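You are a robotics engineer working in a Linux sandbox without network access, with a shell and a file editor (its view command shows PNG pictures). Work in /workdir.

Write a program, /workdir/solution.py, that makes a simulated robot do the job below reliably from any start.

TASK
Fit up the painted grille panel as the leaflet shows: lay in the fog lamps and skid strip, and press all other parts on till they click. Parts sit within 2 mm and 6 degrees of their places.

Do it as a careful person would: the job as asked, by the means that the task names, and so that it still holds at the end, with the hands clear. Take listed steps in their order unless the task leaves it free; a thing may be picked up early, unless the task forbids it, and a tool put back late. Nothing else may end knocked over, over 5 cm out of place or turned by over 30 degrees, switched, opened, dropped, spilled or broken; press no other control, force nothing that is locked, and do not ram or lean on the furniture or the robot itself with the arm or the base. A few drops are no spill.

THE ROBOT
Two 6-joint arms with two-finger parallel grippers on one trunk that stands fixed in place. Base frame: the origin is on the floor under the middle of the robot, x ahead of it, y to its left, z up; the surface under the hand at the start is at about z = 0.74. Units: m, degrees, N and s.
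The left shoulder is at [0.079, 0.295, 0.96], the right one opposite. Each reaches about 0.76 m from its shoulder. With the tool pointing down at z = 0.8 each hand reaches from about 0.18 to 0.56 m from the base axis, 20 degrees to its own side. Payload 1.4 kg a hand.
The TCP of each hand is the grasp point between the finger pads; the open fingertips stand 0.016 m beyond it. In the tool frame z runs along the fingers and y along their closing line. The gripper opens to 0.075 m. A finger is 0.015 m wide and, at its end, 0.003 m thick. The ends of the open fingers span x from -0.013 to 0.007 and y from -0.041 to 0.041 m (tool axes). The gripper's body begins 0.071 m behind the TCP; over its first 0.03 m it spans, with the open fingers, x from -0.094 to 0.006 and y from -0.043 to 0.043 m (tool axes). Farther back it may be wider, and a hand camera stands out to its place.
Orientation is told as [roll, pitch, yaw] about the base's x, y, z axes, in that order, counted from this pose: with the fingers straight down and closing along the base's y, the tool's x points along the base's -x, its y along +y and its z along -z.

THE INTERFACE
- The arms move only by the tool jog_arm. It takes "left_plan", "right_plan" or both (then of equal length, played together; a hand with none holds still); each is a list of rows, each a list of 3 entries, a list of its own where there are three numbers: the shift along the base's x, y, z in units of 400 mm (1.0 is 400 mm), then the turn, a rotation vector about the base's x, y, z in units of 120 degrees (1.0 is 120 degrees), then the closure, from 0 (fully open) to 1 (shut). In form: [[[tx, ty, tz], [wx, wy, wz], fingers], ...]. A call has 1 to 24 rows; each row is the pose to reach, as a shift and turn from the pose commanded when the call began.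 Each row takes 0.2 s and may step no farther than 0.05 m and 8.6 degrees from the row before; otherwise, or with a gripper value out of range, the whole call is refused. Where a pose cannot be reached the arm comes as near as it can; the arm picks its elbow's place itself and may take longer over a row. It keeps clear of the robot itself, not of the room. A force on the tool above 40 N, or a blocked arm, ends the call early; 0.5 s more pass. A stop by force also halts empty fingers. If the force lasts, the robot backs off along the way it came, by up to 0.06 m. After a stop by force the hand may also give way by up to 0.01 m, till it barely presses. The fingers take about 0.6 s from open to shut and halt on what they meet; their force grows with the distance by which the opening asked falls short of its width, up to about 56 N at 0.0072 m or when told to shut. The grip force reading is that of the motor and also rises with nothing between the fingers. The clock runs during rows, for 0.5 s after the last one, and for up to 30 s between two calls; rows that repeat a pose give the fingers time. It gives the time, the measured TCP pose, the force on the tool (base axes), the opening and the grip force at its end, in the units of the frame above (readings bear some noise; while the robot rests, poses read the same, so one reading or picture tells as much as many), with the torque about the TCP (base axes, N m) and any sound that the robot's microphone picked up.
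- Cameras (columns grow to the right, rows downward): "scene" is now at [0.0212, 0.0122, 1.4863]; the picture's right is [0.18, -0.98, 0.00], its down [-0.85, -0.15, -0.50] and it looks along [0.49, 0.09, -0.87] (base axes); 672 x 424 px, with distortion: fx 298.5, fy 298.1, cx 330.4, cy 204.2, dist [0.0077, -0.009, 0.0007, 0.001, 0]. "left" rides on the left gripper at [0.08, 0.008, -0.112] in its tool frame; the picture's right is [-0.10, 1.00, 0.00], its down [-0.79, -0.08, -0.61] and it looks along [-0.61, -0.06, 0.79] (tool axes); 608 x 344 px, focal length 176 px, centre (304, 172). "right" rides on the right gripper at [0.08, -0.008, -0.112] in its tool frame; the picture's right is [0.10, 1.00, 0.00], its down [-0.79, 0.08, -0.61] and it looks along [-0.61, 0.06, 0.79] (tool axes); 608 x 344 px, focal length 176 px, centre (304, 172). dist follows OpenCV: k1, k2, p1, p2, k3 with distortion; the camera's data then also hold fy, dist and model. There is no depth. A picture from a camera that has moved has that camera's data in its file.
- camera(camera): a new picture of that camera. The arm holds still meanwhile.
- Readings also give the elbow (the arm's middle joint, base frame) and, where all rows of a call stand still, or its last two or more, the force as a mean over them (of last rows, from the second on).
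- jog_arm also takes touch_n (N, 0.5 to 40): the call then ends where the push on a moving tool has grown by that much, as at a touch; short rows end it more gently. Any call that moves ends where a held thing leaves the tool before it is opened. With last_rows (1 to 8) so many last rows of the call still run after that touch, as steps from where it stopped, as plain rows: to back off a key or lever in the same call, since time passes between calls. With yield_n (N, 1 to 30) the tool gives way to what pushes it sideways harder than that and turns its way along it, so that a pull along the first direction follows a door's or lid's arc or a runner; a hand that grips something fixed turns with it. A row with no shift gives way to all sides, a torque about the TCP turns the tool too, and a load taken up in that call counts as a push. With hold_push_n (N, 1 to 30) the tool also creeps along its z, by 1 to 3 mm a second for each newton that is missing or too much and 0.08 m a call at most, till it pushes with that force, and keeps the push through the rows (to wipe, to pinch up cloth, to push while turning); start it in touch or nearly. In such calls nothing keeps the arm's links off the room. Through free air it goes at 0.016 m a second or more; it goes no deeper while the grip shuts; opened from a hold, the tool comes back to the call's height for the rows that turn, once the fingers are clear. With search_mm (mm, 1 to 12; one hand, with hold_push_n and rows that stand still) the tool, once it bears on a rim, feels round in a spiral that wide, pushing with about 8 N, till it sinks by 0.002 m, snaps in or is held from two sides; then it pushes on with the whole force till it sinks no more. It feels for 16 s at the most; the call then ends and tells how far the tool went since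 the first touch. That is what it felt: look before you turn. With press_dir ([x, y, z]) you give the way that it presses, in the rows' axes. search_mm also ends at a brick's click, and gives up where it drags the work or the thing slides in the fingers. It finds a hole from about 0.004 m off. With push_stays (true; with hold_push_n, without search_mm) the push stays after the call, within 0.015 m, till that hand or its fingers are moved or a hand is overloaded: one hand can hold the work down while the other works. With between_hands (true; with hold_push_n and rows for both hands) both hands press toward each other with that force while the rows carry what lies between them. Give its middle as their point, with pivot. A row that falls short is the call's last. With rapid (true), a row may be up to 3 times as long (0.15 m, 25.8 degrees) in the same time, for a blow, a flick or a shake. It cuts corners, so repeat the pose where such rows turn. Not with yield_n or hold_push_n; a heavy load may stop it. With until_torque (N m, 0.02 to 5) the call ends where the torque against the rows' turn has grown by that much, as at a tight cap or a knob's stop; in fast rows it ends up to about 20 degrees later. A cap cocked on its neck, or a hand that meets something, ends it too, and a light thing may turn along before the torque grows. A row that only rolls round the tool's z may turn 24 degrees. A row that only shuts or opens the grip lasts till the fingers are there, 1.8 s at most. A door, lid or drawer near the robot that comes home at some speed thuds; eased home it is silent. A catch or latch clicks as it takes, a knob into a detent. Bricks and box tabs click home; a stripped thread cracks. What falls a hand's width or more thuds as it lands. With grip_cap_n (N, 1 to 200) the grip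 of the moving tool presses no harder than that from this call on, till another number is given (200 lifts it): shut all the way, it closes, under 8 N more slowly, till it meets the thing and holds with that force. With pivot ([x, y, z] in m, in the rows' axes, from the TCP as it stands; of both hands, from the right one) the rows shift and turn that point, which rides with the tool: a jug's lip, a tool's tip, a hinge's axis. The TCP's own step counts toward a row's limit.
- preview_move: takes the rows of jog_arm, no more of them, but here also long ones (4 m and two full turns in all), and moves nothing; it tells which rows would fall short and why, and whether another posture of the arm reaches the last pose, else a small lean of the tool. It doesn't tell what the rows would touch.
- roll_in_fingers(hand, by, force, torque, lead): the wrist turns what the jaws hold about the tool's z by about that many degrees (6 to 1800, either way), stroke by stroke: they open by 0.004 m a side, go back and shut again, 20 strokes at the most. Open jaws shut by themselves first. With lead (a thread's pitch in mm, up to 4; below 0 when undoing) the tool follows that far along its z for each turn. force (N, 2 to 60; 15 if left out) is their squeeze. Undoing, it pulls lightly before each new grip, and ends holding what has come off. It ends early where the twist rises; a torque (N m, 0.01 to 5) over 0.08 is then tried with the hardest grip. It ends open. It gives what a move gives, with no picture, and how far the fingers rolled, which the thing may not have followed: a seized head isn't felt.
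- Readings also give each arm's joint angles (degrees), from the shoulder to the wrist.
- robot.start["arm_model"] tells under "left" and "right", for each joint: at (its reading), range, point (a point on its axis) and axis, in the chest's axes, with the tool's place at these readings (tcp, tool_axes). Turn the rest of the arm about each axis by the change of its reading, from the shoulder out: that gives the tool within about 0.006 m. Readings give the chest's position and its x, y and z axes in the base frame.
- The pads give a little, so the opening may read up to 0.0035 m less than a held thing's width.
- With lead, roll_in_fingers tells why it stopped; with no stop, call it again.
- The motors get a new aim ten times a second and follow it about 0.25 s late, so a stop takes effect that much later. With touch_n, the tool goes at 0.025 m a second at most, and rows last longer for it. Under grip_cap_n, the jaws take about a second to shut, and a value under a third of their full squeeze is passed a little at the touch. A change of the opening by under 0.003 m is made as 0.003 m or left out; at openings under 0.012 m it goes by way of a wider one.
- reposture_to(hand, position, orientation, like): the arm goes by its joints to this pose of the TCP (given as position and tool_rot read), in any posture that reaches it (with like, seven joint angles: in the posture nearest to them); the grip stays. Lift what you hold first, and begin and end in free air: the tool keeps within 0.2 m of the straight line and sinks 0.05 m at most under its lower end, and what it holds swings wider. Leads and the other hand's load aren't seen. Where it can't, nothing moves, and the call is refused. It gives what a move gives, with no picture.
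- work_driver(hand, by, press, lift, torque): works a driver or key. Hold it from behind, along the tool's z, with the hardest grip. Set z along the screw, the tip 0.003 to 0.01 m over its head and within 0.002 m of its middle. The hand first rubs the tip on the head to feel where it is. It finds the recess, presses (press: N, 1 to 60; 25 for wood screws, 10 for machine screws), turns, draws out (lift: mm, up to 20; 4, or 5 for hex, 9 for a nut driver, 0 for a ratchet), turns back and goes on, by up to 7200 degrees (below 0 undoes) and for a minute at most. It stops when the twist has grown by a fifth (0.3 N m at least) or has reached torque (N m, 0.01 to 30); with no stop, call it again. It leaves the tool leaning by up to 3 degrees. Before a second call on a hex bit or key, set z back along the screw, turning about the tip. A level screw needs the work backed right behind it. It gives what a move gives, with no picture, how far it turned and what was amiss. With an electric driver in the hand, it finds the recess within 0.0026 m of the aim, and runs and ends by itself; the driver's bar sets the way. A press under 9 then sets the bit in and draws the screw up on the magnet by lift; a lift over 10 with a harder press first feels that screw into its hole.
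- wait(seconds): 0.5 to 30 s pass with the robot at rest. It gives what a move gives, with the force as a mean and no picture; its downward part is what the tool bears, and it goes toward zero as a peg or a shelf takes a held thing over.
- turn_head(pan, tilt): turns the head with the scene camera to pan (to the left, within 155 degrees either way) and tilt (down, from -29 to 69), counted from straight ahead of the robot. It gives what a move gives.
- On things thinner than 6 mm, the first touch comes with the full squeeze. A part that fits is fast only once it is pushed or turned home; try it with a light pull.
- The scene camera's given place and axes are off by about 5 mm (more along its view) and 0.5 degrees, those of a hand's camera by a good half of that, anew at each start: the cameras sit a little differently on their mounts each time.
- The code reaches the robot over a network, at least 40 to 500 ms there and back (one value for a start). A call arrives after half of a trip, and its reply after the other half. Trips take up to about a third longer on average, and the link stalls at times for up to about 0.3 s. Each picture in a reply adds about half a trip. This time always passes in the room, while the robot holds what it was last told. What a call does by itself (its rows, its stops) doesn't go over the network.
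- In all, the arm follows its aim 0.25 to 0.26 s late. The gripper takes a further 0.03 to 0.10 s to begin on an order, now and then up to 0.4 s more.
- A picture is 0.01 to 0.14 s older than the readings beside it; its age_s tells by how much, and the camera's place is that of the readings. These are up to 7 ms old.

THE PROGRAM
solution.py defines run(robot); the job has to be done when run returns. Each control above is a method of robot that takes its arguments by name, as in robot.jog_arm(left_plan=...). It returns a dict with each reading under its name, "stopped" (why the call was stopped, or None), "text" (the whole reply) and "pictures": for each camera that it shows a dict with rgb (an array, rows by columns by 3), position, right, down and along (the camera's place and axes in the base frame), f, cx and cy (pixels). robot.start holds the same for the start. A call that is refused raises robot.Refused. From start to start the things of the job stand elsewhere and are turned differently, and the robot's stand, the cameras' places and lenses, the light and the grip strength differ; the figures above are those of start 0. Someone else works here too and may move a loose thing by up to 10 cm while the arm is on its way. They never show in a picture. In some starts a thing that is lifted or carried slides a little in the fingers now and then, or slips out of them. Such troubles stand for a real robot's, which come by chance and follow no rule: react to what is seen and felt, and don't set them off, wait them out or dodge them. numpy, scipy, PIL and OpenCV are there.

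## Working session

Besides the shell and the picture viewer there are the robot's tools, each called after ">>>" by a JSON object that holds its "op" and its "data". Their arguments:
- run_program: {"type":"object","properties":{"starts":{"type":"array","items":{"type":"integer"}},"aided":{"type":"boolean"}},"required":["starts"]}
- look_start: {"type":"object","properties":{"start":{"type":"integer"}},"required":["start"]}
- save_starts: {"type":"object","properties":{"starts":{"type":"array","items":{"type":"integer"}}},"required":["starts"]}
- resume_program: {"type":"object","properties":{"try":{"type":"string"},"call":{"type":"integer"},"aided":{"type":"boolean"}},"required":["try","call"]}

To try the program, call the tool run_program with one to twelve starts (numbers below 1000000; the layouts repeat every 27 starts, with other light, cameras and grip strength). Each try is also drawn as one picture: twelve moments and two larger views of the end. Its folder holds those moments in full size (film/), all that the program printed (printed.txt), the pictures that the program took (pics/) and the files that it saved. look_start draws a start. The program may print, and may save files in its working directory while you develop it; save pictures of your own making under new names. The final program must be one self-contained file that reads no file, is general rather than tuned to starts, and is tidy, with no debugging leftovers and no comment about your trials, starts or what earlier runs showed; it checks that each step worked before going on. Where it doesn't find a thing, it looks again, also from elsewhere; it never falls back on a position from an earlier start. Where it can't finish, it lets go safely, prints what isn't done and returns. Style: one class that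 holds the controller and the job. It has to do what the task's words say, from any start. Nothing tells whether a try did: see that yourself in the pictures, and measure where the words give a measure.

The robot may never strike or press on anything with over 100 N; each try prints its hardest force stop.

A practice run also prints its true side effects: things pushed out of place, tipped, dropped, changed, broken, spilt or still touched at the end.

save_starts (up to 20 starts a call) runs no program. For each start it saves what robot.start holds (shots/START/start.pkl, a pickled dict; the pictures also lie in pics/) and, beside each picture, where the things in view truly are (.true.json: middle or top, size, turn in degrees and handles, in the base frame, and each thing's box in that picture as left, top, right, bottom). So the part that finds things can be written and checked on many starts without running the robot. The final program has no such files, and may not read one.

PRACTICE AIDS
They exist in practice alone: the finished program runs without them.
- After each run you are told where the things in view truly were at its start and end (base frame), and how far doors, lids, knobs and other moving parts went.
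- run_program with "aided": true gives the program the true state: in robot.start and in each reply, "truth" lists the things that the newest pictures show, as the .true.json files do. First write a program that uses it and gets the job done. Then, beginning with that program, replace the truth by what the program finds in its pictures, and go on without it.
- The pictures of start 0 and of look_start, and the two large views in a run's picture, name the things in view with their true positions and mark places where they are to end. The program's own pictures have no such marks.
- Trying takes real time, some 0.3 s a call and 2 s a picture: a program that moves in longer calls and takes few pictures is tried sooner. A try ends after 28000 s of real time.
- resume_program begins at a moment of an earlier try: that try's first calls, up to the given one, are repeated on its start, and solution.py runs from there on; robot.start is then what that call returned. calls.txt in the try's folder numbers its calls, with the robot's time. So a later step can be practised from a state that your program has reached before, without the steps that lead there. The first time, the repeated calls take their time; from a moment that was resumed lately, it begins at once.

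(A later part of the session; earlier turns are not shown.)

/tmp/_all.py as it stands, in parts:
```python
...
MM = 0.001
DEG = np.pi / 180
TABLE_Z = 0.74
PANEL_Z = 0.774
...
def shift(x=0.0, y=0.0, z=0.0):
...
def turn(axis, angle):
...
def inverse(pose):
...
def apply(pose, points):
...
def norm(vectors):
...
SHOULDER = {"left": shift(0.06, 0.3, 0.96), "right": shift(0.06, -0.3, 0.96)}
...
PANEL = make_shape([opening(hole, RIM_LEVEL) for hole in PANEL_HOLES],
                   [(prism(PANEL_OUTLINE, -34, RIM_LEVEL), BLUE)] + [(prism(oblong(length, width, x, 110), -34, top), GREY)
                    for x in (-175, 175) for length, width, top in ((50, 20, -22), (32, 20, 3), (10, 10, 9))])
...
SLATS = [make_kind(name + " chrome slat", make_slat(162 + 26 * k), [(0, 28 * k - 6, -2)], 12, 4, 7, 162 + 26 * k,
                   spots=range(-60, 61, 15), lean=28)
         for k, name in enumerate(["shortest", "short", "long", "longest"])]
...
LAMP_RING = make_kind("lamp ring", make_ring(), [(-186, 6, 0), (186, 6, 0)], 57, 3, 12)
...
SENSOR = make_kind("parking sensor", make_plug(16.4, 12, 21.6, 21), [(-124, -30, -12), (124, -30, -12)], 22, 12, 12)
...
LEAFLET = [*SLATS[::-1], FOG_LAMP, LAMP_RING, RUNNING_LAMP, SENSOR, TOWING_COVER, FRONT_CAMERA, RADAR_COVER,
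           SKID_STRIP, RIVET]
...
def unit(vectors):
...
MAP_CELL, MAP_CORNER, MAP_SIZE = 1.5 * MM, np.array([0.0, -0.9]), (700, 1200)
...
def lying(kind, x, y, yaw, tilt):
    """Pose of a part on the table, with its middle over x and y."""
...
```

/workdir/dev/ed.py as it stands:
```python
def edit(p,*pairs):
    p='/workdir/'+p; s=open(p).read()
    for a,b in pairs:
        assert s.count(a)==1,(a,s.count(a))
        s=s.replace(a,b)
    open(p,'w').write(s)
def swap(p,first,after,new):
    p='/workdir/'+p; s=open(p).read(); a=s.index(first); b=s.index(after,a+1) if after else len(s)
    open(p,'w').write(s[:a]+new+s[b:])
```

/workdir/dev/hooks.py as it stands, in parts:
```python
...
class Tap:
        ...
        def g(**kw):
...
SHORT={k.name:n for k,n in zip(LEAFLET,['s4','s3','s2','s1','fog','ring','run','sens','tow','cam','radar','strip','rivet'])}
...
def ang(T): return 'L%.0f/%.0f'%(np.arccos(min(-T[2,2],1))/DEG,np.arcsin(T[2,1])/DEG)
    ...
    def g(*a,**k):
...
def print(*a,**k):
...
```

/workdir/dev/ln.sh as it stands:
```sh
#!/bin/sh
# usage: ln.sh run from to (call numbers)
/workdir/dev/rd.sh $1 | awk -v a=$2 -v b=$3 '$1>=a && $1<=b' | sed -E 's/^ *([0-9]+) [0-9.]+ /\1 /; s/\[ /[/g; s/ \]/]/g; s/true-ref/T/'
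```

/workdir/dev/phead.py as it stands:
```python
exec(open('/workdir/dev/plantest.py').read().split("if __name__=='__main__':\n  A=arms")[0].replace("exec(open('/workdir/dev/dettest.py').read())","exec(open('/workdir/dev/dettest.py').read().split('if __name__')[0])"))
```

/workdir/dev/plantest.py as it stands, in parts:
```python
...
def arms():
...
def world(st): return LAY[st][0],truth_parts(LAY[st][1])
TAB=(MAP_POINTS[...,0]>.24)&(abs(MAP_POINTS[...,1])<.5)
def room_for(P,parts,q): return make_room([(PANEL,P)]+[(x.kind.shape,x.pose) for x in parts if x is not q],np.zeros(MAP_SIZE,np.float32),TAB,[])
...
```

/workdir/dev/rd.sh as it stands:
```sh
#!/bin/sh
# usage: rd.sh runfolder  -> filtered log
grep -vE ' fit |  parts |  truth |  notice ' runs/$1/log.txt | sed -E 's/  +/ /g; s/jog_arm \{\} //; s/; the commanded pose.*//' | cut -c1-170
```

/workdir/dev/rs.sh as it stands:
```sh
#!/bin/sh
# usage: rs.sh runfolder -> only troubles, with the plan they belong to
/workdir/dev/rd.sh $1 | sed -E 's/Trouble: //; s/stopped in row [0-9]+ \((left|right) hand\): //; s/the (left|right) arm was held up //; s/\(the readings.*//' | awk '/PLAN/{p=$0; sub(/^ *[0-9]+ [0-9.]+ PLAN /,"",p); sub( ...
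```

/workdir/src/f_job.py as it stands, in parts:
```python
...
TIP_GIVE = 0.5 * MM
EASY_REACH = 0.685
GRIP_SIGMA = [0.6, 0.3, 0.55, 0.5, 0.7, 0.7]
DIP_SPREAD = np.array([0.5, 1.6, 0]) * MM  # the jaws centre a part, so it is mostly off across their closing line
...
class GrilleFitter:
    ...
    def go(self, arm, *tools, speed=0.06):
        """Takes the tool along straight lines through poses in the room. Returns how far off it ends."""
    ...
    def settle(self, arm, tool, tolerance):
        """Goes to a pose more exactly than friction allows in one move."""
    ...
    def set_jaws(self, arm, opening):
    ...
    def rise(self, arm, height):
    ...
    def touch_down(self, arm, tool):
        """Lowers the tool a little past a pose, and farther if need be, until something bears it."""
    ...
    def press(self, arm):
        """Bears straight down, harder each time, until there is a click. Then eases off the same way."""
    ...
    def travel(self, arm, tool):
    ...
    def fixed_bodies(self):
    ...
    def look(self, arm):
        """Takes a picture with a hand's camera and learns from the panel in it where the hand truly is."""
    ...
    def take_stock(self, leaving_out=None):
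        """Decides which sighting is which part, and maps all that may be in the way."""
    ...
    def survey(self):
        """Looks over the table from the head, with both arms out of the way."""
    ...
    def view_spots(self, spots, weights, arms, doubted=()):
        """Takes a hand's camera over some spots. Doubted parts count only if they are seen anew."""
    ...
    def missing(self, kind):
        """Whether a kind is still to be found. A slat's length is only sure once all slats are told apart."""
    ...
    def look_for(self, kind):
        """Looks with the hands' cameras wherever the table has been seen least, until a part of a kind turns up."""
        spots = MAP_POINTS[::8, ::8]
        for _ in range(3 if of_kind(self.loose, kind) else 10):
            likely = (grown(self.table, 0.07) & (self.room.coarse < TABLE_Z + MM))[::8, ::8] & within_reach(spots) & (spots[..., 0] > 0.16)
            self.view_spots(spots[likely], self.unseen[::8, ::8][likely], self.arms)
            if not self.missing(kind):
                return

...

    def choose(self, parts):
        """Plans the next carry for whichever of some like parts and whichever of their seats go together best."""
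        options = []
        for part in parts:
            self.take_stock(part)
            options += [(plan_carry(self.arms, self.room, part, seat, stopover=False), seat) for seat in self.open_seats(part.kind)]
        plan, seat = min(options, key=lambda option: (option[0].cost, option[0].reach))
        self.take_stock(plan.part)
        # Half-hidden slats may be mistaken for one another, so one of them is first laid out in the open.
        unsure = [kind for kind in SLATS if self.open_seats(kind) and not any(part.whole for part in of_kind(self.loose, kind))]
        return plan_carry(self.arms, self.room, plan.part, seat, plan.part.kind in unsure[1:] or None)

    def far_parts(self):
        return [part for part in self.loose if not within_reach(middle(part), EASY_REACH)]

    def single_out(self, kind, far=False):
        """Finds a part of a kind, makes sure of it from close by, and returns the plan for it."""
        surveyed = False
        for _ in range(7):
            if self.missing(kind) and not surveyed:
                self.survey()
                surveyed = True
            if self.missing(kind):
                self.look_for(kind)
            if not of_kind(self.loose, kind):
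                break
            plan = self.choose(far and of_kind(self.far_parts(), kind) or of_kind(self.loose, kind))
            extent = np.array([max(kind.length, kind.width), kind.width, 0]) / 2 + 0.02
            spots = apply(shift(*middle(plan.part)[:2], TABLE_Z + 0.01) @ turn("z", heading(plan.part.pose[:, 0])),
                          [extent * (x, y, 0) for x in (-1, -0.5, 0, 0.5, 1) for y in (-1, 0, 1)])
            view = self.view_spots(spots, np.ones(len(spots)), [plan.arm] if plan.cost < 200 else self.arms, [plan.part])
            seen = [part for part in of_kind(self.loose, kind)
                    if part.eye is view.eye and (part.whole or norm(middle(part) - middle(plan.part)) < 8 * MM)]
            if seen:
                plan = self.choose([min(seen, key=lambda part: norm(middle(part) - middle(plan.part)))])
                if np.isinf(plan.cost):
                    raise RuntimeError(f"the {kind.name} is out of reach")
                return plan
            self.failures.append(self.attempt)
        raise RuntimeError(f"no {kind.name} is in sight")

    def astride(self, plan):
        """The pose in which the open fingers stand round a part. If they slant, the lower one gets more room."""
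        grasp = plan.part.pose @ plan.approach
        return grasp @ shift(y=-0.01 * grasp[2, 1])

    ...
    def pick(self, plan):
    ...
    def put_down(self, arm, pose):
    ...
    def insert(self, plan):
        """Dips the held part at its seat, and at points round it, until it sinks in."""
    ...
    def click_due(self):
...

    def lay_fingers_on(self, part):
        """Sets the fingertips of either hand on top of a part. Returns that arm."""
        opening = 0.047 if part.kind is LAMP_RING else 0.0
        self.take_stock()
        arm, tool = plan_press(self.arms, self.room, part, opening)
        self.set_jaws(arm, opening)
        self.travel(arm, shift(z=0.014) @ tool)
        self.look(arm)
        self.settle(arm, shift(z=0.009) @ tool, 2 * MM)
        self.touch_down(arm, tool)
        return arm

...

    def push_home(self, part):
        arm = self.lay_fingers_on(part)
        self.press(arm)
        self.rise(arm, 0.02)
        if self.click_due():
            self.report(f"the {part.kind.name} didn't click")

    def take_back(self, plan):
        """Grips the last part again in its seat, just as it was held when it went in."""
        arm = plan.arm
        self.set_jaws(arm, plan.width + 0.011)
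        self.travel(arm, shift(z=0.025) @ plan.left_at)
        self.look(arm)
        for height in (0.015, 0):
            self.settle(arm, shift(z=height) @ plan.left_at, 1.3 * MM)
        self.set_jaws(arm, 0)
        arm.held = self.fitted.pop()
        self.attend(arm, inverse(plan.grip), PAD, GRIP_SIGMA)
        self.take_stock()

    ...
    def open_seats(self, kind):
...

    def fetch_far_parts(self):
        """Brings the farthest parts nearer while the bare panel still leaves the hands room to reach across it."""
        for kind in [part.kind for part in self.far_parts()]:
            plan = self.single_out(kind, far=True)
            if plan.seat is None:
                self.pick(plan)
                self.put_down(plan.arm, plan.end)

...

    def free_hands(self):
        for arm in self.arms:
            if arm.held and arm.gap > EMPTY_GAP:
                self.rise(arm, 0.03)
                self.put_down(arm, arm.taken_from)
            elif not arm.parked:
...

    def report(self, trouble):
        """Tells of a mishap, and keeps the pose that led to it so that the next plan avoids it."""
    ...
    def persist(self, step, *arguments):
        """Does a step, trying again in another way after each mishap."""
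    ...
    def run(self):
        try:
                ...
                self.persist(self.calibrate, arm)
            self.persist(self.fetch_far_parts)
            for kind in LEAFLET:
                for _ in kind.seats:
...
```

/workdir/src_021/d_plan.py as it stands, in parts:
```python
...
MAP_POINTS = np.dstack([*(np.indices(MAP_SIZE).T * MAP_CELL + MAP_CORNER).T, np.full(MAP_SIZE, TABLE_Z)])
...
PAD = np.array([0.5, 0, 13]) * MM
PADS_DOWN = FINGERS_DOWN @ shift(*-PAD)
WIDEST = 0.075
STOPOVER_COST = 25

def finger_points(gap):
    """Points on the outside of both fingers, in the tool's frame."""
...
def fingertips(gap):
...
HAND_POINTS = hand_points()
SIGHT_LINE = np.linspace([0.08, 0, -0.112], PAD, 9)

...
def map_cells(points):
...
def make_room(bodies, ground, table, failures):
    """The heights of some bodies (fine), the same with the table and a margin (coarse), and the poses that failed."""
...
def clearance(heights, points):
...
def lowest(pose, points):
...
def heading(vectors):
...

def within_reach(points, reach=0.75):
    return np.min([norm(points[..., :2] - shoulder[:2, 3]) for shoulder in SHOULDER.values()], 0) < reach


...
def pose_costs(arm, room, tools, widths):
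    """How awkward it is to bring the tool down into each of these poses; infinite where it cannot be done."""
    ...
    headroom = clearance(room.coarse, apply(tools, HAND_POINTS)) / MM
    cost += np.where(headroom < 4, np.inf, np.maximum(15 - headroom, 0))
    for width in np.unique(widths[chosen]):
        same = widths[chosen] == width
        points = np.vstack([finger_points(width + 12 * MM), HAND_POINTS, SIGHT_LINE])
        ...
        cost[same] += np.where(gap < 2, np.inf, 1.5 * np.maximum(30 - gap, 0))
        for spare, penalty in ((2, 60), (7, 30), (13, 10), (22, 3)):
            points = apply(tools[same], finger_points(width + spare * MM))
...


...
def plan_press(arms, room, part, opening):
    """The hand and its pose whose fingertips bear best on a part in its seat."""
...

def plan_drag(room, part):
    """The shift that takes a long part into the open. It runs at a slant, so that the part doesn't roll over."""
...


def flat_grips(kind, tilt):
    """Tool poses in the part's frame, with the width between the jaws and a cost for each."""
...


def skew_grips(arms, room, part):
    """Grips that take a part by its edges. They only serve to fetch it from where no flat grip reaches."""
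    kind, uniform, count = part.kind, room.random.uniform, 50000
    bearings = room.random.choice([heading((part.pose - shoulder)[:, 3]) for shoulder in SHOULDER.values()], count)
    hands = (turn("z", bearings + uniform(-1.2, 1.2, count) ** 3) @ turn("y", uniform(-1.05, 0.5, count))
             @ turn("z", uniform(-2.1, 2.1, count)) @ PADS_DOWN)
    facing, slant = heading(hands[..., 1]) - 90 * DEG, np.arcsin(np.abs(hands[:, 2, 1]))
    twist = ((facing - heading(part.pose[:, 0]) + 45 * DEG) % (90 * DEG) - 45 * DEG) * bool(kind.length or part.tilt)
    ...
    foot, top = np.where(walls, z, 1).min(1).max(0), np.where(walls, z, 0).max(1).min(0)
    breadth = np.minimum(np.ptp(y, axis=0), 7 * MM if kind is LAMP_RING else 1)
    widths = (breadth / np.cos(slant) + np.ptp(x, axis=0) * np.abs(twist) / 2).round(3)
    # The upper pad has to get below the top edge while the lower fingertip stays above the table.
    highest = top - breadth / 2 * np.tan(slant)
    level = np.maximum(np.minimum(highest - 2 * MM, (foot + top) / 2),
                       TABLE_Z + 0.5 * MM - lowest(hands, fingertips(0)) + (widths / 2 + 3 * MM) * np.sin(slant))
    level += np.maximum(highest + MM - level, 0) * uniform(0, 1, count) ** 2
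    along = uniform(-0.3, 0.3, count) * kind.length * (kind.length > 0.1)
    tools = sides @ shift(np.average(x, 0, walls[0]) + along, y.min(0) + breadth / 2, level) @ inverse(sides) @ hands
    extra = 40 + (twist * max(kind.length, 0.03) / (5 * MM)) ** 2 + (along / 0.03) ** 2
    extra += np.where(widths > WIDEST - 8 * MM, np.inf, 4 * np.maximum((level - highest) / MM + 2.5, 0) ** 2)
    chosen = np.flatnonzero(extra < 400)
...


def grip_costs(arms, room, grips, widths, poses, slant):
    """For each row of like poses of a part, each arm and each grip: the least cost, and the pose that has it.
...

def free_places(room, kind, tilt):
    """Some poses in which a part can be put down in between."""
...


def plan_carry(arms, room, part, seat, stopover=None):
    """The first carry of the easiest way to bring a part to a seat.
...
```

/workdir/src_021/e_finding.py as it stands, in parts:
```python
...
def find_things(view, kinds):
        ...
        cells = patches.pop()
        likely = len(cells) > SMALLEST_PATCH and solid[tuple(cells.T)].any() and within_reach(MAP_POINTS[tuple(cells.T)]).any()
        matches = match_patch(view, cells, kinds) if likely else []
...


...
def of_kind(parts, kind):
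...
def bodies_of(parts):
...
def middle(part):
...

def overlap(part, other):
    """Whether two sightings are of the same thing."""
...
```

```bash
cd /workdir; cat > /tmp/e.py <<'EOF'
exec(open('/workdir/dev/ed.py').read())
swap('src/d_plan.py','def plan_drag(','def flat_grips(','')
edit('src/d_plan.py',
('''def within_reach(points, reach=0.75):
    return np.min([norm(points[..., :2] - shoulder[:2, 3]) for shoulder in SHOULDER.values()], 0) < reach
''','''def reach_to(points):
    return np.min([norm(points[..., :2] - shoulder[:2, 3]) for shoulder in SHOULDER.values()], 0)
'''),
('WIDEST = 0.075\n','WIDEST, LONGEST_REACH = 0.075, 0.76\n'),
('''    cost += np.where(headroom < 4, np.inf, np.maximum(15 - headroom, 0))
''','''    cost += np.where(headroom < 4, np.inf, np.maximum(15 - headroom, 0))
    cost += 12 * (clearance(room.fine, apply(tools, SIGHT_LINE)) < 3 * MM)
'''),
('SIGHT_LINE = np.linspace([0.08, 0, -0.112], PAD, 9)','SIGHT_LINE = np.linspace([0.08, 0, -0.112], PAD, 13)[:-1]'),
('''def skew_grips(arms, room, part):
''','''def leaning_hands(room, part, count):
    """Tool poses about the pads that mostly lean away from a shoulder, toward a part."""
    uniform = room.random.uniform
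    bearings = room.random.choice([heading((part.pose - shoulder)[:, 3]) for shoulder in SHOULDER.values()], count)
    return (turn("z", bearings + uniform(-1.2, 1.2, count) ** 3) @ turn("y", uniform(-1.05, 0.5, count))
            @ turn("z", uniform(-2.1, 2.1, count)) @ PADS_DOWN)


def skew_grips(arms, room, part):
'''),
('''    bearings = room.random.choice([heading((part.pose - shoulder)[:, 3]) for shoulder in SHOULDER.values()], count)
    hands = (turn("z", bearings + uniform(-1.2, 1.2, count) ** 3) @ turn("y", uniform(-1.05, 0.5, count))
             @ turn("z", uniform(-2.1, 2.1, count)) @ PADS_DOWN)
''','''    hands = leaning_hands(room, part, count)
'''),
('breadth = np.minimum(np.ptp(y, axis=0), 7 * MM if kind is LAMP_RING else 1)','breadth = np.ptp(y, axis=0)'),
('along = uniform(-0.3, 0.3, count) * kind.length * (kind.length > 0.1)','along = uniform(-0.5, 0.5, count) * np.maximum(np.ptp(x, axis=0) - 0.02, 0) * bool(kind.length)'),
('max(kind.length, 0.03) / (5 * MM)) ** 2','max(kind.length, 0.03) / (2.5 * MM)) ** 2'),
('''def free_places(room''','''def trouble_to_grip(arms, room, part, poses):
    """How awkward the best flat grip on a part is, for each of some poses of it."""
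    costs = grip_costs(arms, room, *flat_grips(part.kind, part.tilt)[:2], poses[:, None] @ part.kind.turns, 0.05)[0]
    return np.minimum(costs.min((1, 2)), 200) + 1000 * np.maximum(reach_to(poses[:, :3, 3]) - 0.62, 0)


def plan_shove(arms, room, part):
    """A hand and the poses of its shut fingers that slide a part to where it is easier to grip, if there are any.

    A ring is hooked from inside. A long part is pushed by its end, at a slant that takes this end into the open.
    """
    kind, uniform, count, long = part.kind, room.random.uniform, 40000, part.kind.length > 0.1
    bearings = heading(part.pose[:, 0]) + np.arange(72) * (180 if long else 5) * DEG
    ways = turn("z", bearings + long * uniform(-0.38, 0.38, 72))[:, :3, 0] * uniform(0.02, 0.08, (72, 1))
    swept = apply(part.pose, kind.shape.points) + np.multiply.outer(np.linspace(0.2, 1, 5), ways)[:, :, None]
    trouble = trouble_to_grip(arms, room, part, shift(*np.vstack([ways, np.zeros(3)]).T) @ part.pose)
    gains = trouble[-1] - trouble[:-1] - 3000 * ((room.fine > 0) | ~room.table)[map_cells(swept)].mean((0, 2))
    if gains.max() <= 10:
        return None
    picks = room.random.choice(np.flatnonzero(gains > 10), count)
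    aims, corners = turn("z", bearings)[:, :3, 0], apply(part.pose, kind.shape.corners)
    backs = np.full(72, -0.021) if kind is LAMP_RING else ((middle(part) - corners) @ aims.T).max(0)
    gaps, levels = uniform(0.011, 0.022, count), uniform(TABLE_Z + 6 * MM, corners[:, 2].max() - 3 * MM, count)
    places = middle(part) - aims[picks] * (backs[picks] + gaps)[:, None]
    starts = shift(*places.T[:2], levels) @ leaning_hands(room, part, count)
    touches = shift(*aims[picks].T * (gaps - 5 * MM)) @ starts
    routes = np.stack([starts, touches, shift(*ways[picks].T) @ touches], 1)
    # The fingers push best with their flat front, and low down.
    extra = (60 if long else 8) * norm(starts[:, :3, 0] - aims[picks]) + 2 * (levels - TABLE_Z) / MM - gains[picks]
    costs = extra + np.array([sum(pose_costs(arm, room, routes[:, k], 0.0) for k in (0, 2)) / 5 for arm in arms])
    around = make_room(bodies_of([part]), room.fine, room.table, []).fine
    for index in np.argsort(costs.min(0))[:np.isfinite(costs.min(0)).sum()]:
        fingers = apply(routes[index], finger_points(3 * MM))
        if min(clearance(around, fingers[0]), *clearance(room.fine, fingers)) > 0:
            return arms[costs[:, index].argmin()], routes[index]
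    return None


def free_places(room'''))
edit('src/e_finding.py',('within_reach(MAP_POINTS[tuple(cells.T)]).any()','reach_to(MAP_POINTS[tuple(cells.T)]).min() < LONGEST_REACH'))
swap('src/f_job.py','    def lay_fingers_on(','    def take_back(','''    def push_home(self, part):
        opening = 0.047 if part.kind is LAMP_RING else 0.0
        self.take_stock()
        arm, tool = plan_press(self.arms, self.room, part, opening)
        self.set_jaws(arm, opening)
        self.travel(arm, shift(z=0.014) @ tool)
        self.look(arm)
        self.settle(arm, shift(z=0.009) @ tool, 2 * MM)
        self.touch_down(arm, tool)
        self.press(arm)
        self.rise(arm, 0.02)
        if self.click_due():
            self.report(f"the {part.kind.name} didn't click")

''')
swap('src/f_job.py','    def choose(self','    def astride(','''    def choose(self, parts, stopover=None):
        """Plans the next carry for whichever of some like parts and whichever of their seats go together best."""
        options = []
        for part in parts:
            self.take_stock(part)
            options += [(plan_carry(self.arms, self.room, part, seat, stopover=False), seat) for seat in self.open_seats(part.kind)]
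        plan, seat = min(options, key=lambda option: (option[0].cost, option[0].reach))
        self.take_stock(plan.part)
        # Half-hidden slats may be mistaken for one another, so one of them is first laid out in the open.
        unsure = [kind for kind in SLATS if self.open_seats(kind) and not any(part.whole for part in of_kind(self.loose, kind))]
        return plan_carry(self.arms, self.room, plan.part, seat, plan.part.kind in unsure[1:] or stopover)

    def single_out(self, kind, fetched=None):
        """Finds a part of a kind, makes sure of it from close by, and returns the plan for it.

        fetched: an earlier sighting of the very part that is wanted, if it is only to be brought nearer.
        """
        surveyed = False
        for _ in range(7):
            if self.missing(kind) and not surveyed:
                self.survey()
                surveyed = True
            if self.missing(kind):
                self.look_for(kind)
            parts = of_kind(self.loose, kind)
            if not parts:
                break
            plan = self.choose([nearest(parts, fetched)] if fetched else parts)
            extent = np.array([max(kind.length, kind.width), kind.width, 0]) / 2 + 0.02
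            spots = apply(shift(*middle(plan.part)[:2], TABLE_Z + 0.01) @ turn("z", heading(plan.part.pose[:, 0])),
                          [extent * (x, y, 0) for x in (-1, -0.5, 0, 0.5, 1) for y in (-1, 0, 1)])
            view = self.view_spots(spots, np.ones(len(spots)), [plan.arm] if plan.cost < 200 else self.arms, [plan.part])
            seen = [part for part in of_kind(self.loose, kind)
                    if part.eye is view.eye and (part.whole or norm(middle(part) - middle(plan.part)) < 8 * MM)]
            if seen:
                return self.choose([nearest(seen, plan.part)], bool(fetched) or None)
            self.failures.append(self.attempt)
        raise RuntimeError(f"no {kind.name} is in sight")

    def awkward(self, plan):
        """Whether a grip is out of reach, slants badly, or has no room beside the part."""
        grasp, spare = plan.part.pose @ plan.approach, (7 if plan.part.kind.length > 0.1 else 2) * MM
        return (np.isinf(plan.cost) or abs(grasp[2, 1]) > 0.37
                or clearance(self.room.fine, apply(grasp, finger_points(plan.width + spare))) < 0)

    def shove(self, part, arm, route):
        self.set_jaws(arm, 0)
        self.take_stock()
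        self.travel(arm, shift(z=0.03) @ route[0])
        self.look(arm)
        for height in (0.02, 0):
            self.settle(arm, shift(z=height) @ route[0], 1.5 * MM)
        self.go(arm, *route[1:], speed=0.03)
        part.pose = route[2] @ inverse(route[1]) @ part.pose
        clear = route[0] @ inverse(route[1]) @ route[2]
        self.go(arm, shift(z=3 * MM) @ clear, shift(z=0.03) @ clear)

    def get_at(self, kind, fetched=None):
        """Returns the plan for a part, after sliding the part clear if it is awkward to grip where it lies."""
        plan = self.single_out(kind, fetched)
        for _ in range(4):
            shove = self.awkward(plan) and plan_shove(self.arms, self.room, plan.part)
            if not shove:
                break
            self.shove(plan.part, *shove)
            plan = self.single_out(kind, fetched and plan.part)
        if np.isinf(plan.cost):
            raise RuntimeError(f"the {kind.name} is out of reach")
        return plan

''')
swap('src/f_job.py','    def fetch_far_parts(','    def free_hands(','''    def far_parts(self):
        """The parts that will be hard to get at once the panel is fitted up. Some may be hidden behind it."""
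        for side in (-1, 1):
            spots = apply(self.panel, [(side * x, y, TABLE_Z - PANEL_Z) for x in np.linspace(0, 0.24, 9) for y in (0.13, 0.15)])
            self.view_spots(spots, np.ones(len(spots)), self.arms)
        seated = [(kind.shape, seat) for kind in LEAFLET for seat in self.open_seats(kind)]
        room = make_room(self.fixed_bodies() + seated, self.ground, self.table, [])
        return [part for part in self.loose if trouble_to_grip(self.arms, room, part, part.pose[None]) > 110]

    def fetch(self, part):
        plan = self.get_at(part.kind, part)
        self.pick(plan)
        self.put_down(plan.arm, plan.end)

    def lay_in(self, kind):
        """Takes one part of a kind to a seat, putting it down for a better grip on the way if need be."""
        for _ in range(4):
            plan = self.get_at(kind)
            self.pick(plan)
            if plan.seat is not None:
                self.insert(plan)
                plan.part.pose, plan.left_at, plan.arm.held = plan.seat, self.tool(plan.arm), None
                self.fitted.append(plan.part)
                return plan
            self.put_down(plan.arm, plan.end)
        raise RuntimeError(f"the {kind.name} can't be gripped as its seat needs")

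''')
edit('src/f_job.py',('EASY_REACH = 0.685\n',''),('& within_reach(spots) &','& (reach_to(spots) < LONGEST_REACH) &'),
('''            self.persist(self.fetch_far_parts)
''','''            for part in self.persist(self.far_parts):
                self.persist(self.fetch, part)
'''))
edit('src/e_finding.py',('''def overlap(part, other):''','''def nearest(parts, other):
    return min(parts, key=lambda part: norm(middle(part) - middle(other)))


def overlap(part, other):'''))
EOF
python3 /tmp/e.py; grep -n "within_reach" -r src dev | head -3; sed -n '/^def arms/,/^if __name__/p' dev/plantest.py | cut -c1-200 | head -30
```

```text
def arms():
    r=start(0)
    A=[SimpleNamespace(name=n,belief=new_belief(STATE_SIGMA),play=0.,parked=False,mount=inverse(toolread(r,n))@read_picture(r['pictures'][n]).pose) for n in SHOULDER]
    for a in A: a.belief.mean[GIVE]=GIVE_MEAN
    return A
def world(st): return LAY[st][0],truth_parts(LAY[st][1])
TAB=(MAP_POINTS[...,0]>.24)&(abs(MAP_POINTS[...,1])<.5)
def room_for(P,parts,q): return make_room([(PANEL,P)]+[(x.kind.shape,x.pose) for x in parts if x is not q],np.zeros(MAP_SIZE,np.float32),TAB,[])
def ang(T): return 'lean%.0f/sl%.0f'%(np.arccos(min(-T[2,2],1))/DEG,np.arcsin(T[2,1])/DEG)
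if __name__=='__main__':
```

```bash
cd /workdir; cat > dev/shovetest.py <<'EOF'
exec(open('/workdir/dev/phead.py').read())
import time
A=arms(); TAB=(MAP_POINTS[...,0]>.2)&(abs(MAP_POINTS[...,1])<.75)
for st in map(int,sys.argv[1:]):
    P,parts=world(st)
    full=make_room([(PANEL,P)]+[(k.shape,s) for k in LEAFLET for s in P@k.seats],np.zeros(MAP_SIZE,np.float32),TAB,[])
    for q in parts:
        t=trouble_to_grip(A,full,q,q.pose[None])[0]
        if t<35: continue
        s='%d %s(%.3f,%.3f) full %.0f:'%(st,SHORT[q.kind.name],*middle(q)[:2],t); aw=0
        for k in range(4):
            room=room_for(P,parts,q); p=plan_carry(A,room,q,P@q.kind.seats[0],True); g=q.pose@p.approach
            awk=np.isinf(p.cost) or abs(g[2,1])>.37 or clearance(room.fine,apply(g,finger_points(p.width+(7 if q.kind.length>.1 else 2)*MM)))<0
            s+=' grip %.0f %s w%.0f'%(p.reach,ang(g),p.width/MM)
            if not awk: break
            aw=1; t0=time.time(); r=plan_shove(A,room,q)
            if not r: s+=' NOSHOVE'; break
            d=(r[1][2]-r[1][1])[:2,3]; q.pose=shift(*d)@q.pose
            s+=' | SHOVE %s (%.0f,%.0f) %s h%.0f %.0fs'%(r[0].name[0],*d/MM,ang(r[1][0]),(apply(r[1][0],PAD)[2]-TABLE_Z)/MM,time.time()-t0)
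        if aw or t>85: print(s,flush=True)
EOF
(OMP_NUM_THREADS=1 timeout 560 python3 dev/shovetest.py $(seq 0 12) > /tmp/a.txt 2>&1 &  OMP_NUM_THREADS=1 timeout 560 python3 dev/shovetest.py $(seq 13 26) > /tmp/b.txt 2>&1; wait); cat /tmp/a.txt /tmp/b.txt | sed 's/lean/L/g'
```

```text
0 s1(0.367,0.075) full 103: grip 43 L0/sl-0 w11 | SHOVE l (-20,39) L3/sl3 h6 5s grip 0 L0/sl0 w12
3 fog(0.713,0.080) full 269: grip 91 L47/sl24 w53 | SHOVE l (-46,57) L56/sl-43 h30 1s grip 9 L36/sl0 w48
3 sens(0.697,0.001) full 284: grip 129 L49/sl-35 w25 | SHOVE l (-26,-51) L50/sl43 h16 1s grip 37 L44/sl0 w22
5 cam(0.531,-0.276) full 103: grip 1 L5/sl-2 w31
5 tow(0.737,-0.281) full 87: grip 30 L48/sl0 w31
6 cam(0.609,-0.193) full 118: grip 6 L21/sl-1 w26
9 ring(0.766,0.366) full 289: grip inf L60/sl0 w57 | SHOVE l (-74,-10) L47/sl46 h8 1s grip 10 L40/sl0 w57
9 radar(0.760,-0.224) full 284: grip 37 L51/sl-1 w32
11 cam(0.695,0.001) full 270: grip 63 L56/sl-4 w26
12 s4(0.194,0.277) full 200: grip 44 L18/sl-14 w11
12 s3(0.180,0.020) full 200: grip 84 L21/sl-20 w12
18 s2(0.181,0.012) full 200: grip 57 L17/sl-13 w11
20 strip(0.623,-0.194) full 115: grip 8 L14/sl1 w24
21 cam(0.633,-0.008) full 222: grip 30 L40/sl0 w27
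22 fog(0.735,0.225) full 86: grip 28 L48/sl0 w48
22 s3(0.462,-0.066) full 103: grip 103 L0/sl0 w12 | SHOVE r (-9,-71) L10/sl-9 h6 4s grip 5 L8/sl0 w12
22 ring(0.759,0.115) full 303: grip inf L60/sl0 w57 NOSHOVE
23 sens(0.367,-0.108) full 103: grip 32 L48/sl-0 w21
23 cam(0.712,-0.169) full 234: grip 36 L43/sl0 w33
24 sens(0.744,-0.225) full 98: grip 30 L52/sl0 w22
26 strip(0.581,-0.487) full 200: grip 19 L6/sl-6 w24
```

```bash
cd /workdir; cat > /tmp/t.py <<'EOF'
exec(open('/workdir/dev/phead.py').read())
np.set_printoptions(precision=1,suppress=True,linewidth=200)
A=arms(); TAB=(MAP_POINTS[...,0]>.2)&(abs(MAP_POINTS[...,1])<.75)
P,parts=world(22); q=[p for p in parts if p.kind is LAMP_RING and p.pose[0,3]>.75][0]; room=room_for(P,parts,q)
print('in panel',apply(inverse(P),middle(q))*1e3)
H=leaning_hands(room,q,60000); u=unit((SHOULDER['left']-q.pose)[:2,3])
for inward in (0,5,10,14):
  s=''
  for h in (10,14,18):
    T=shift(*(q.pose[:2,3]+inward*MM*u),TABLE_Z+h*MM)@H; c=pose_costs(A[0],room,T,0.); i=c.argmin(); s+=' h%d n%d %.0f %s'%(h,np.isfinite(c).sum(),c[i],ang(T[i]))
  print(inward,s)
P,parts=world(26); q=SimpleNamespace(kind=SENSOR,tilt=0,pose=lying(SENSOR,.633,.002,0,0)); print(apply(inverse(P),middle(q))*1e3)
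for k in range(3):
    room=room_for(P,parts,q); p=plan_carry(A,room,q,P@q.kind.seats[0],True); g=q.pose@p.approach
    print('grip %.0f %s'%(p.reach,ang(g)),clearance(room.fine,apply(g,finger_points(p.width+2*MM)))); r=plan_shove(A,room,q)
    if not r: break
    d=(r[1][2]-r[1][1])[:2,3]; q.pose=shift(*d)@q.pose; print(' | SHOVE %s (%.0f,%.0f) %s h%.0f'%(r[0].name[0],*d/MM,ang(r[1][0]),(apply(r[1][0],PAD)[2]-TABLE_Z)/MM))
EOF
OMP_NUM_THREADS=1 timeout 500 python3 /tmp/t.py
```

```text
in panel [-192.7  189.7  -25.2]
0  h10 n0 inf lean30/sl28 h14 n0 inf lean30/sl28 h18 n18 135 lean48/sl-48
5  h10 n0 inf lean30/sl28 h14 n11 131 lean47/sl47 h18 n85 119 lean44/sl-40
10  h10 n6 128 lean45/sl-43 h14 n61 87 lean55/sl11 h18 n283 79 lean55/sl11
14  h10 n28 88 lean54/sl13 h14 n186 78 lean55/sl12 h18 n501 69 lean56/sl9
[-76.  121.1 -23.5]
grip 129 lean40/sl0 -0.009941178255261973
```

```bash
cd /workdir; cat > /tmp/e.py <<'EOF'
exec(open('/workdir/dev/ed.py').read())
edit('src/d_plan.py',
('np.full(72, -0.021)','np.full(72, -0.012)'),
('+ 2 * (levels - TABLE_Z) / MM - gains[picks]','+ (2 * (levels - TABLE_Z) + gaps) / MM - gains[picks]'),
('''    # The upper pad has to get below the top edge while the lower fingertip stays above the table.
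    highest = top - breadth / 2 * np.tan(slant)
    level = np.maximum(np.minimum(highest - 2 * MM, (foot + top) / 2),
                       TABLE_Z + 0.5 * MM - lowest(hands, fingertips(0)) + (widths / 2 + 3 * MM) * np.sin(slant))
    level += np.maximum(highest + MM - level, 0) * uniform(0, 1, count) ** 2
''','''    # The upper fingertip has to get below the top edge while the lower one stays above the table.
    tips = lowest(hands, fingertips(0))
    highest = top - breadth / 2 * np.tan(slant) - tips - 4 * MM
    level = np.maximum(np.minimum(highest - 3 * MM, (foot + top) / 2), TABLE_Z + 0.5 * MM - tips + (widths / 2 + 3 * MM) * np.sin(slant))
    level += np.maximum(highest - level, 0) * uniform(0, 1, count)
'''),
('4 * np.maximum((level - highest) / MM + 2.5, 0) ** 2','2 * np.maximum((level - highest) / MM + 3.5, 0) ** 2'))
EOF
python3 /tmp/e.py; OMP_NUM_THREADS=1 timeout 500 python3 /tmp/t.py | tail -n +7;  OMP_NUM_THREADS=1 timeout 560 python3 dev/shovetest.py 3 9 11 22 | sed 's/lean/L/g'
```

```text
grip 77 lean40/sl0 -0.009941178255261973
3 fog(0.713,0.080) full 269: grip 91 L47/sl-25 w53 | SHOVE l (-46,57) L56/sl-43 h30 1s grip 9 L36/sl0 w48
3 sens(0.697,0.001) full 284: grip 125 L50/sl-37 w26 | SHOVE l (-26,-51) L50/sl43 h16 1s grip 37 L44/sl0 w22
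9 ring(0.766,0.366) full 289: grip inf L60/sl0 w57 | SHOVE l (-77,9) L46/sl-45 h12 1s grip 10 L36/sl0 w57
9 radar(0.760,-0.224) full 284: grip 37 L51/sl-1 w32
11 cam(0.695,0.001) full 270: grip 60 L56/sl-4 w26
22 fog(0.735,0.225) full 86: grip 28 L48/sl0 w48
22 s3(0.462,-0.066) full 103: grip 103 L0/sl0 w12 | SHOVE r (-13,-77) L7/sl-6 h8 4s grip 1 L0/sl0 w12
22 ring(0.759,0.115) full 303: grip inf L60/sl0 w57 NOSHOVE
```

```bash
cd /workdir; cat > /tmp/e.py <<'EOF'
exec(open('/workdir/dev/ed.py').read())
edit('src/d_plan.py',
('((2, 60), (7, 30)','((2, 150), (7, 30)'),
('''    return (turn("z", bearings + uniform(-1.2, 1.2, count) ** 3) @ turn("y", uniform(-1.05, 0.5, count))
            @ turn("z", uniform(-2.1, 2.1, count)) @ PADS_DOWN)
''','''    leans = uniform(max(4.7 * (reach_to(middle(part)) - part.kind.length / 2 - 0.58), -0.5), 1.05, count)
    rolls = uniform(-2.1, 2.1, count)
    return turn("z", bearings + uniform(-1.2, 1.2, count) ** 3) @ turn("y", -leans) @ turn("z", rolls) @ PADS_DOWN
'''),
('''    bearings = heading(part.pose[:, 0]) + np.arange(72) * (180 if long else 5) * DEG
    ways = turn("z", bearings + long * uniform(-0.38, 0.38, 72))[:, :3, 0] * uniform(0.02, 0.08, (72, 1))
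''','''    bearings = heading(part.pose[:, 0]) + np.arange(120) * (180 if long else 3) * DEG
    ways = turn("z", bearings + long * uniform(-0.38, 0.38, 120))[:, :3, 0] * np.resize([0.018, 0.04, 0.07], (120, 1))
'''),
('np.full(72, -0.012)','np.full(len(aims), -0.012)'))
EOF
python3 /tmp/e.py; OMP_NUM_THREADS=1 timeout 500 python3 /tmp/t.py | tail -n +7;  OMP_NUM_THREADS=1 timeout 560 python3 dev/shovetest.py 0 3 9 22 | sed 's/lean/L/g'
```

```text
grip 80 lean38/sl-18 0.0011669777168423767
 | SHOVE r (-3,18) lean32/sl31 h17
grip 215 lean40/sl0 -0.009941178255261973
0 s1(0.367,0.075) full 193: grip 36 L1/sl0 w11 | SHOVE l (-31,63) L4/sl3 h7 5s grip 0 L0/sl0 w12
3 fog(0.713,0.080) full 269: grip 50 L49/sl1 w48
3 sens(0.697,0.001) full 284: grip 120 L54/sl32 w24 | SHOVE r (-28,64) L41/sl-41 h16 2s grip 31 L40/sl0 w22
9 ring(0.766,0.366) full 289: grip inf L60/sl0 w57 | SHOVE l (-69,-10) L50/sl-46 h10 2s grip 11 L40/sl0 w57
9 radar(0.760,-0.224) full 284: grip 42 L50/sl-5 w32
22 fog(0.735,0.225) full 86: grip 28 L48/sl0 w48
22 s3(0.462,-0.066) full 193: grip 193 L0/sl0 w12 | SHOVE r (-21,-67) L7/sl-7 h6 4s grip 0 L0/sl0 w12
22 ring(0.759,0.115) full 303: grip inf L60/sl0 w57 NOSHOVE
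```

```bash
cd /workdir; cat > /tmp/t2.py <<'EOF'
exec(open('/workdir/dev/phead.py').read())
np.set_printoptions(precision=0,suppress=True,linewidth=200)
A=arms(); TAB=(MAP_POINTS[...,0]>.2)&(abs(MAP_POINTS[...,1])<.75)
P,parts=world(22); q=[p for p in parts if p.kind is LAMP_RING and p.pose[0,3]>.75][0]; room=room_for(P,parts,q)
src=open('/workdir/src/d_plan.py').read(); src=src[src.index('def plan_shove'):src.index('def free_places')].replace('    for index in np.argsort','    globals().update(L=locals())\n    for index in np.argsort'); exec(src)
plan_shove(A,room,q); g=L['gains']; c=L['costs'].min(0)
for i in np.flatnonzero(g>10):
    ok=np.flatnonzero((L['picks']==i)&np.isfinite(c)); F=apply(L['routes'][ok],finger_points(3*MM))
    print(L['ways'][i,:2]*1e3,int(g[i]),len(ok),(clearance(L['around'],F[:,0])>0).sum() if len(ok) else '',(clearance(room.fine,F)>0).sum(0) if len(ok) else '',end=' ; ')
EOF
OMP_NUM_THREADS=1 timeout 500 python3 /tmp/t2.py
```

```text
[-26. -30.] 16 0   ; [-43. -55.] 22 0   ; [-21. -34.] 10 0   ; [-34. -61.] 13 0   ; [-3. 40.] 11 0   ; [-9. 39.] 17 0   ; [-15.  37.] 162 0   ; [-8. 16.] 12 0   ; [-21.  34.] 28 0   ; [-39.  58.] 43 0   ; [-11.  14.] 14 0   ; [-26.  31.] 32 0   ; [-48.  51.] 223 0   ; [-13.  13.] 15 0   ; [-30.  26.] 35 0   ; [-55.  43.] 63 0   ; [-15.  10.] 16 0   ; [-34.  21.] 38 0   ; [-61.  34.] 24 0   ; [-16.   8.] 17 0   ; [-37.  16.] 39 0   ; [-17.   5.] 17 0   ; [-39.  10.] 39 0   ; [-18.   3.] 17 0   ; [-40.   3.] 39 0   ; [-18.  -0.] 17 0   ; [-40.  -3.] 30 0   ; [-18.  -3.] 16 0   ; [-39.  -9.] 35 0   ; [-17.  -6.] 14 0   ; [-37. -15.] 31 0   ; [-16.  -8.] 13 0   ; [-34. -21.] 27 0   ; [-14. -11.] 10 0   ; [-31. -26.] 22 0   ; 
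```

```bash
cd /workdir; sed -i 's/np.full(len(aims), -0.012)/np.full(len(aims), -0.023)/' src/d_plan.py;  OMP_NUM_THREADS=1 timeout 560 python3 dev/shovetest.py 9 22 | sed 's/lean/L/g'; for s in 62 65 70; do echo == $s; dev/rs.sh 020_start$s | cut -c1-170 | head -9; done
```

```text
9 ring(0.766,0.366) full 289: grip inf L60/sl0 w57 | SHOVE l (-70,1) L48/sl46 h9 2s grip 11 L40/sl0 w57
9 radar(0.760,-0.224) full 284: grip 42 L50/sl-5 w32
22 fog(0.735,0.225) full 86: grip 28 L48/sl0 w48
22 s3(0.462,-0.066) full 193: grip 193 L0/sl0 w12 | SHOVE r (-21,-67) L7/sl-7 h6 4s grip 0 L0/sl0 w12
22 ring(0.759,0.115) full 303: grip inf L60/sl0 w57 | SHOVE l (-21,34) L48/sl48 h14 2s grip 37 L51/sl0 w57
== 62
 566 1113.8 the radar cover doesn't go in. <at #146> radar right cost 4 at [ 444. -409.5] [ 0 -20 74] -> [ 0 -20 92] w24 seat #127
 760 1499.1 the push rivet doesn't go in. <at #199> rivet right cost 29 at [ 418.5 -326. ] [ 0 23 -4] -> [ 0 -52 17] w16 seat #180 
 817 1595.7 the push rivet doesn't go in. <at #220> rivet right cost 24 at [ 405. -322.4] [ 0 27 0] -> [ 0 -48 17] w16 seat #201 
 840 1637.9 (the force on the tool passed its limit at 40 N  <sight #224> rivet right cost 19 at [ 395.8 -325.4] [ 0 31 26] -> [ 0 -44 122] w16 seat #222 
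 884 1718.4 the push rivet didn't click. <press rivet> rivet right cost 45 at [ 388.7 -317.7] [ 0 27 11] -> [ 0 -48 107] w16 seat #225 
 899 1747.6 the push rivet didn't click. <press rivet> 
 984 1915.2 LOOKROUND push rivet
1021 2049.2 no push rivet is in sight. <LOOKROUND push> rivet left cost 14 at [ 316.7 -110.6] [ 0 -39 -76] -> [ 0 36 -163] w16 seat #242 
1028 2068.5 LOOKROUND push rivet
== 65
 99 235.4 the longest chrome slat didn't click. <press s4> s4 left cost 19 at [366. 325.5] [ 0 16 88] -> [-4 16 88] w12 seat #17
 112 258.4 the longest chrome slat didn't click. <press s4> 
 124 282.8 LOOKROUND longest chrome slat
 157 407.2 no longest chrome slat is in sight. <LOOKROUND longest> 
 164 425.3 LOOKROUND longest chrome slat
 189 513.1 no longest chrome slat is in sight. <LOOKROUND longest> 
 195 528.3 LOOKROUND longest chrome slat
 225 640.2 no longest chrome slat is in sight. <LOOKROUND longest> 
 232 659.9 LOOKROUND longest chrome slat
== 70
 82 171.5 the longest chrome slat doesn't go in. <at #33> s4 right cost 5 at [258. 229.5] [ 0 -20 82] -> [ 0 -20 85] w12 seat #14
 417 796.4 the running lamp doesn't go in. <at #121> run left cost 0 at [460.5 319.5] [ 0 0 110] -> [ 0 0 -95] w16 seat #102
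 499 963.7 the fingers missed the running lamp. <sight #137> run right cost 2 at [ 247.5 -121.5] [ 0 12 -62] -> [ 0 12 -95] w16 seat #135
 507 984.6 LOOKROUND running lamp
 521 1038.7 LOOKROUND running lamp
 552 1150.3 no running lamp is in sight. <LOOKROUND running> 
 558 1164.2 LOOKROUND running lamp
 589 1285.2 no running lamp is in sight. <LOOKROUND running> 
 595 1298.0 LOOKROUND running lamp
```

```bash
cd /workdir
dev/ln.sh 020_start62 855 985 | cut -c1-130 | grep -v " at \[" | head -40; dev/ln.sh 020_start62 855 872 | grep " at \[" | cut -c1-100; C=4 Z=0.6 python3 dev/pics.py 020_start62:231,233,235,236,237,238,242,243
```

```text
868 inserted rivet
883 press rivet right L1/0 [11, 19, 22, 26, 29, 31, 1] NOCLICK
884 PRINT Trouble: the push rivet didn't click.
898 press rivet right L0/-0 [10, 19, 22, 28, 28, 32, 2] NOCLICK
899 PRINT Trouble: the push rivet didn't click.
913 TAKEBACK gap 0.0
920 sight #239 [0.1 -0.5 24.5 0.2 -0.1 0.7] 
922 felt 0.6 True
923 sight #240 [-0.4 1.2 -4. 0.1 -0.2 0.1] 
930 picked #240 gap 15.1 grip [-1.8 0. -2.7 0. -0.2 0.] 
946 sight #243 [13.6 -3.4 20.6 -1.7 -0.6 -1.4] 
949 felt 0.3 True
950 sight #244 [-1.5 -0.6 -1. 0.1 -0.8 0.6] 
956 picked #245 gap 14.6 grip [-0.3 0. -1.3 -0. -0.3 -0.] 
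964 inserted rivet
978 F [-1.3, 0.3, 18.6] w 0.0 heard: snap
979 press rivet left L0/-0 [12, 19, 2] ok
984 SURVEY #250 {'rivet': -1} extra 0 block 1
984 LOOKROUND push rivet
857 #229 at [-0.6 -0.9 36.3 -0.2 0.3 0.1] Fz 0 
859 #230 at [0.1 0.5 24.7 0.1 0. 0.1] Fz -0 
861 #231 at [0.3 0.4 11.1 0.2 -0. -0.] Fz 4 
863 #232 at [0.7 0. 11.1 0.3 -0.1 -0.1] Fz 2 
865 #233 at [0.5 1. 11. 0.1 -0.2 0.1] Fz 3 
867 #234 at [-1. -1.6 7. 0. -0.1 -0.] Fz 2 
```

View /workdir/v/a.png

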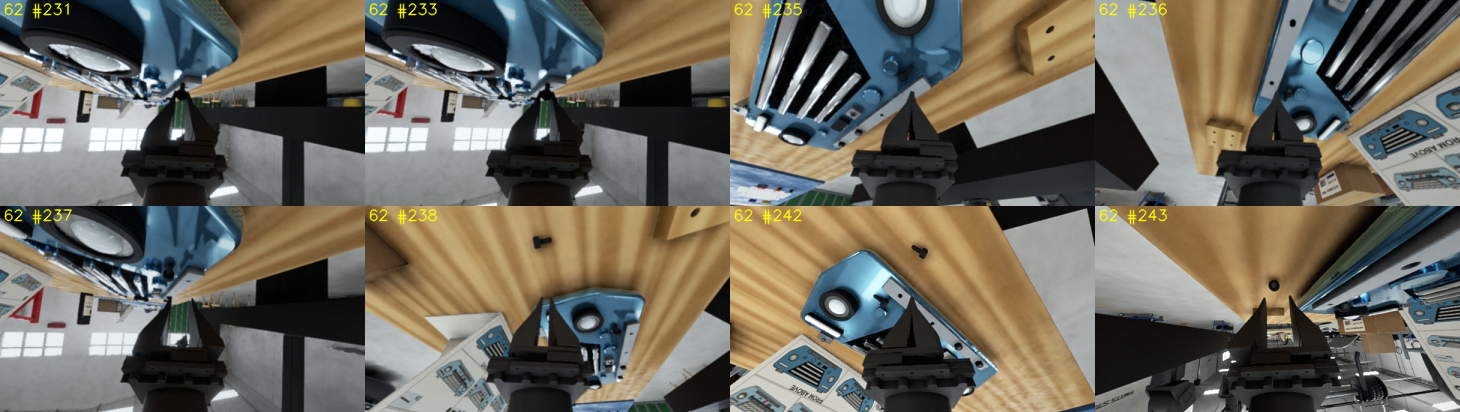

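```bash
cd /workdir; grep "#2\(29\|3[0-7]\) fit\|#18[4-9] fit" runs/020_start62/log.txt | sed -E 's/^ *[0-9]+ +[0-9.]+ +//' | tr '\n' ';'; B=200,60,400,200 C=4 Z=2 python3 dev/pics.py 020_start62:229,231,235,242
```

```text
#184 fit panel share 0.64 len 267 surprise 7.9;#184 fit panel share 0.75 len 326 surprise 3.7;#185 fit panel share 0.73 len 280 surprise 2.3;#186 fit panel share 0.73 len 203 surprise 1.6;#187 fit panel share 0.75 len 207 surprise 1.9;#188 fit panel share 0.72 len 203 surprise 1.8;#189 fit panel share 0.65 len 220 surprise 4.2;#229 fit panel share 0.27 len 71 surprise 3.5;#229 fit panel share 0.62 len 170 surprise 4.1;#230 fit panel share 0.29 len 64 surprise 4.9;#230 fit panel share 0.56 len 128 surprise 4.0;#231 fit panel share 0.38 len 62 surprise 4.2;#231 fit panel share 0.54 len 96 surprise 4.1;#232 fit panel share 0.42 len 68 surprise 4.5;#232 fit panel share 0.67 len 116 surprise 3.9;#233 fit panel share 0.39 len 60 surprise 4.0;#233 fit panel share 0.64 len 109 surprise 3.8;#234 fit panel share 0.34 len 50 surprise 4.2;#234 fit panel share 0.63 len 117 surprise 3.7;#235 fit panel share 0.12 len 66 surprise 4.1;#235 fit panel share 0.62 len 287 surprise 4.2;#236 fit panel share 0.33 len 100 surprise 3.7;#236 fit panel share 0.70 len 213 surprise 3.4;#237 fit panel share 0.29 len 70 surprise 4.1;#237 fit panel share 0.53 len 138 surprise 3.7;
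```

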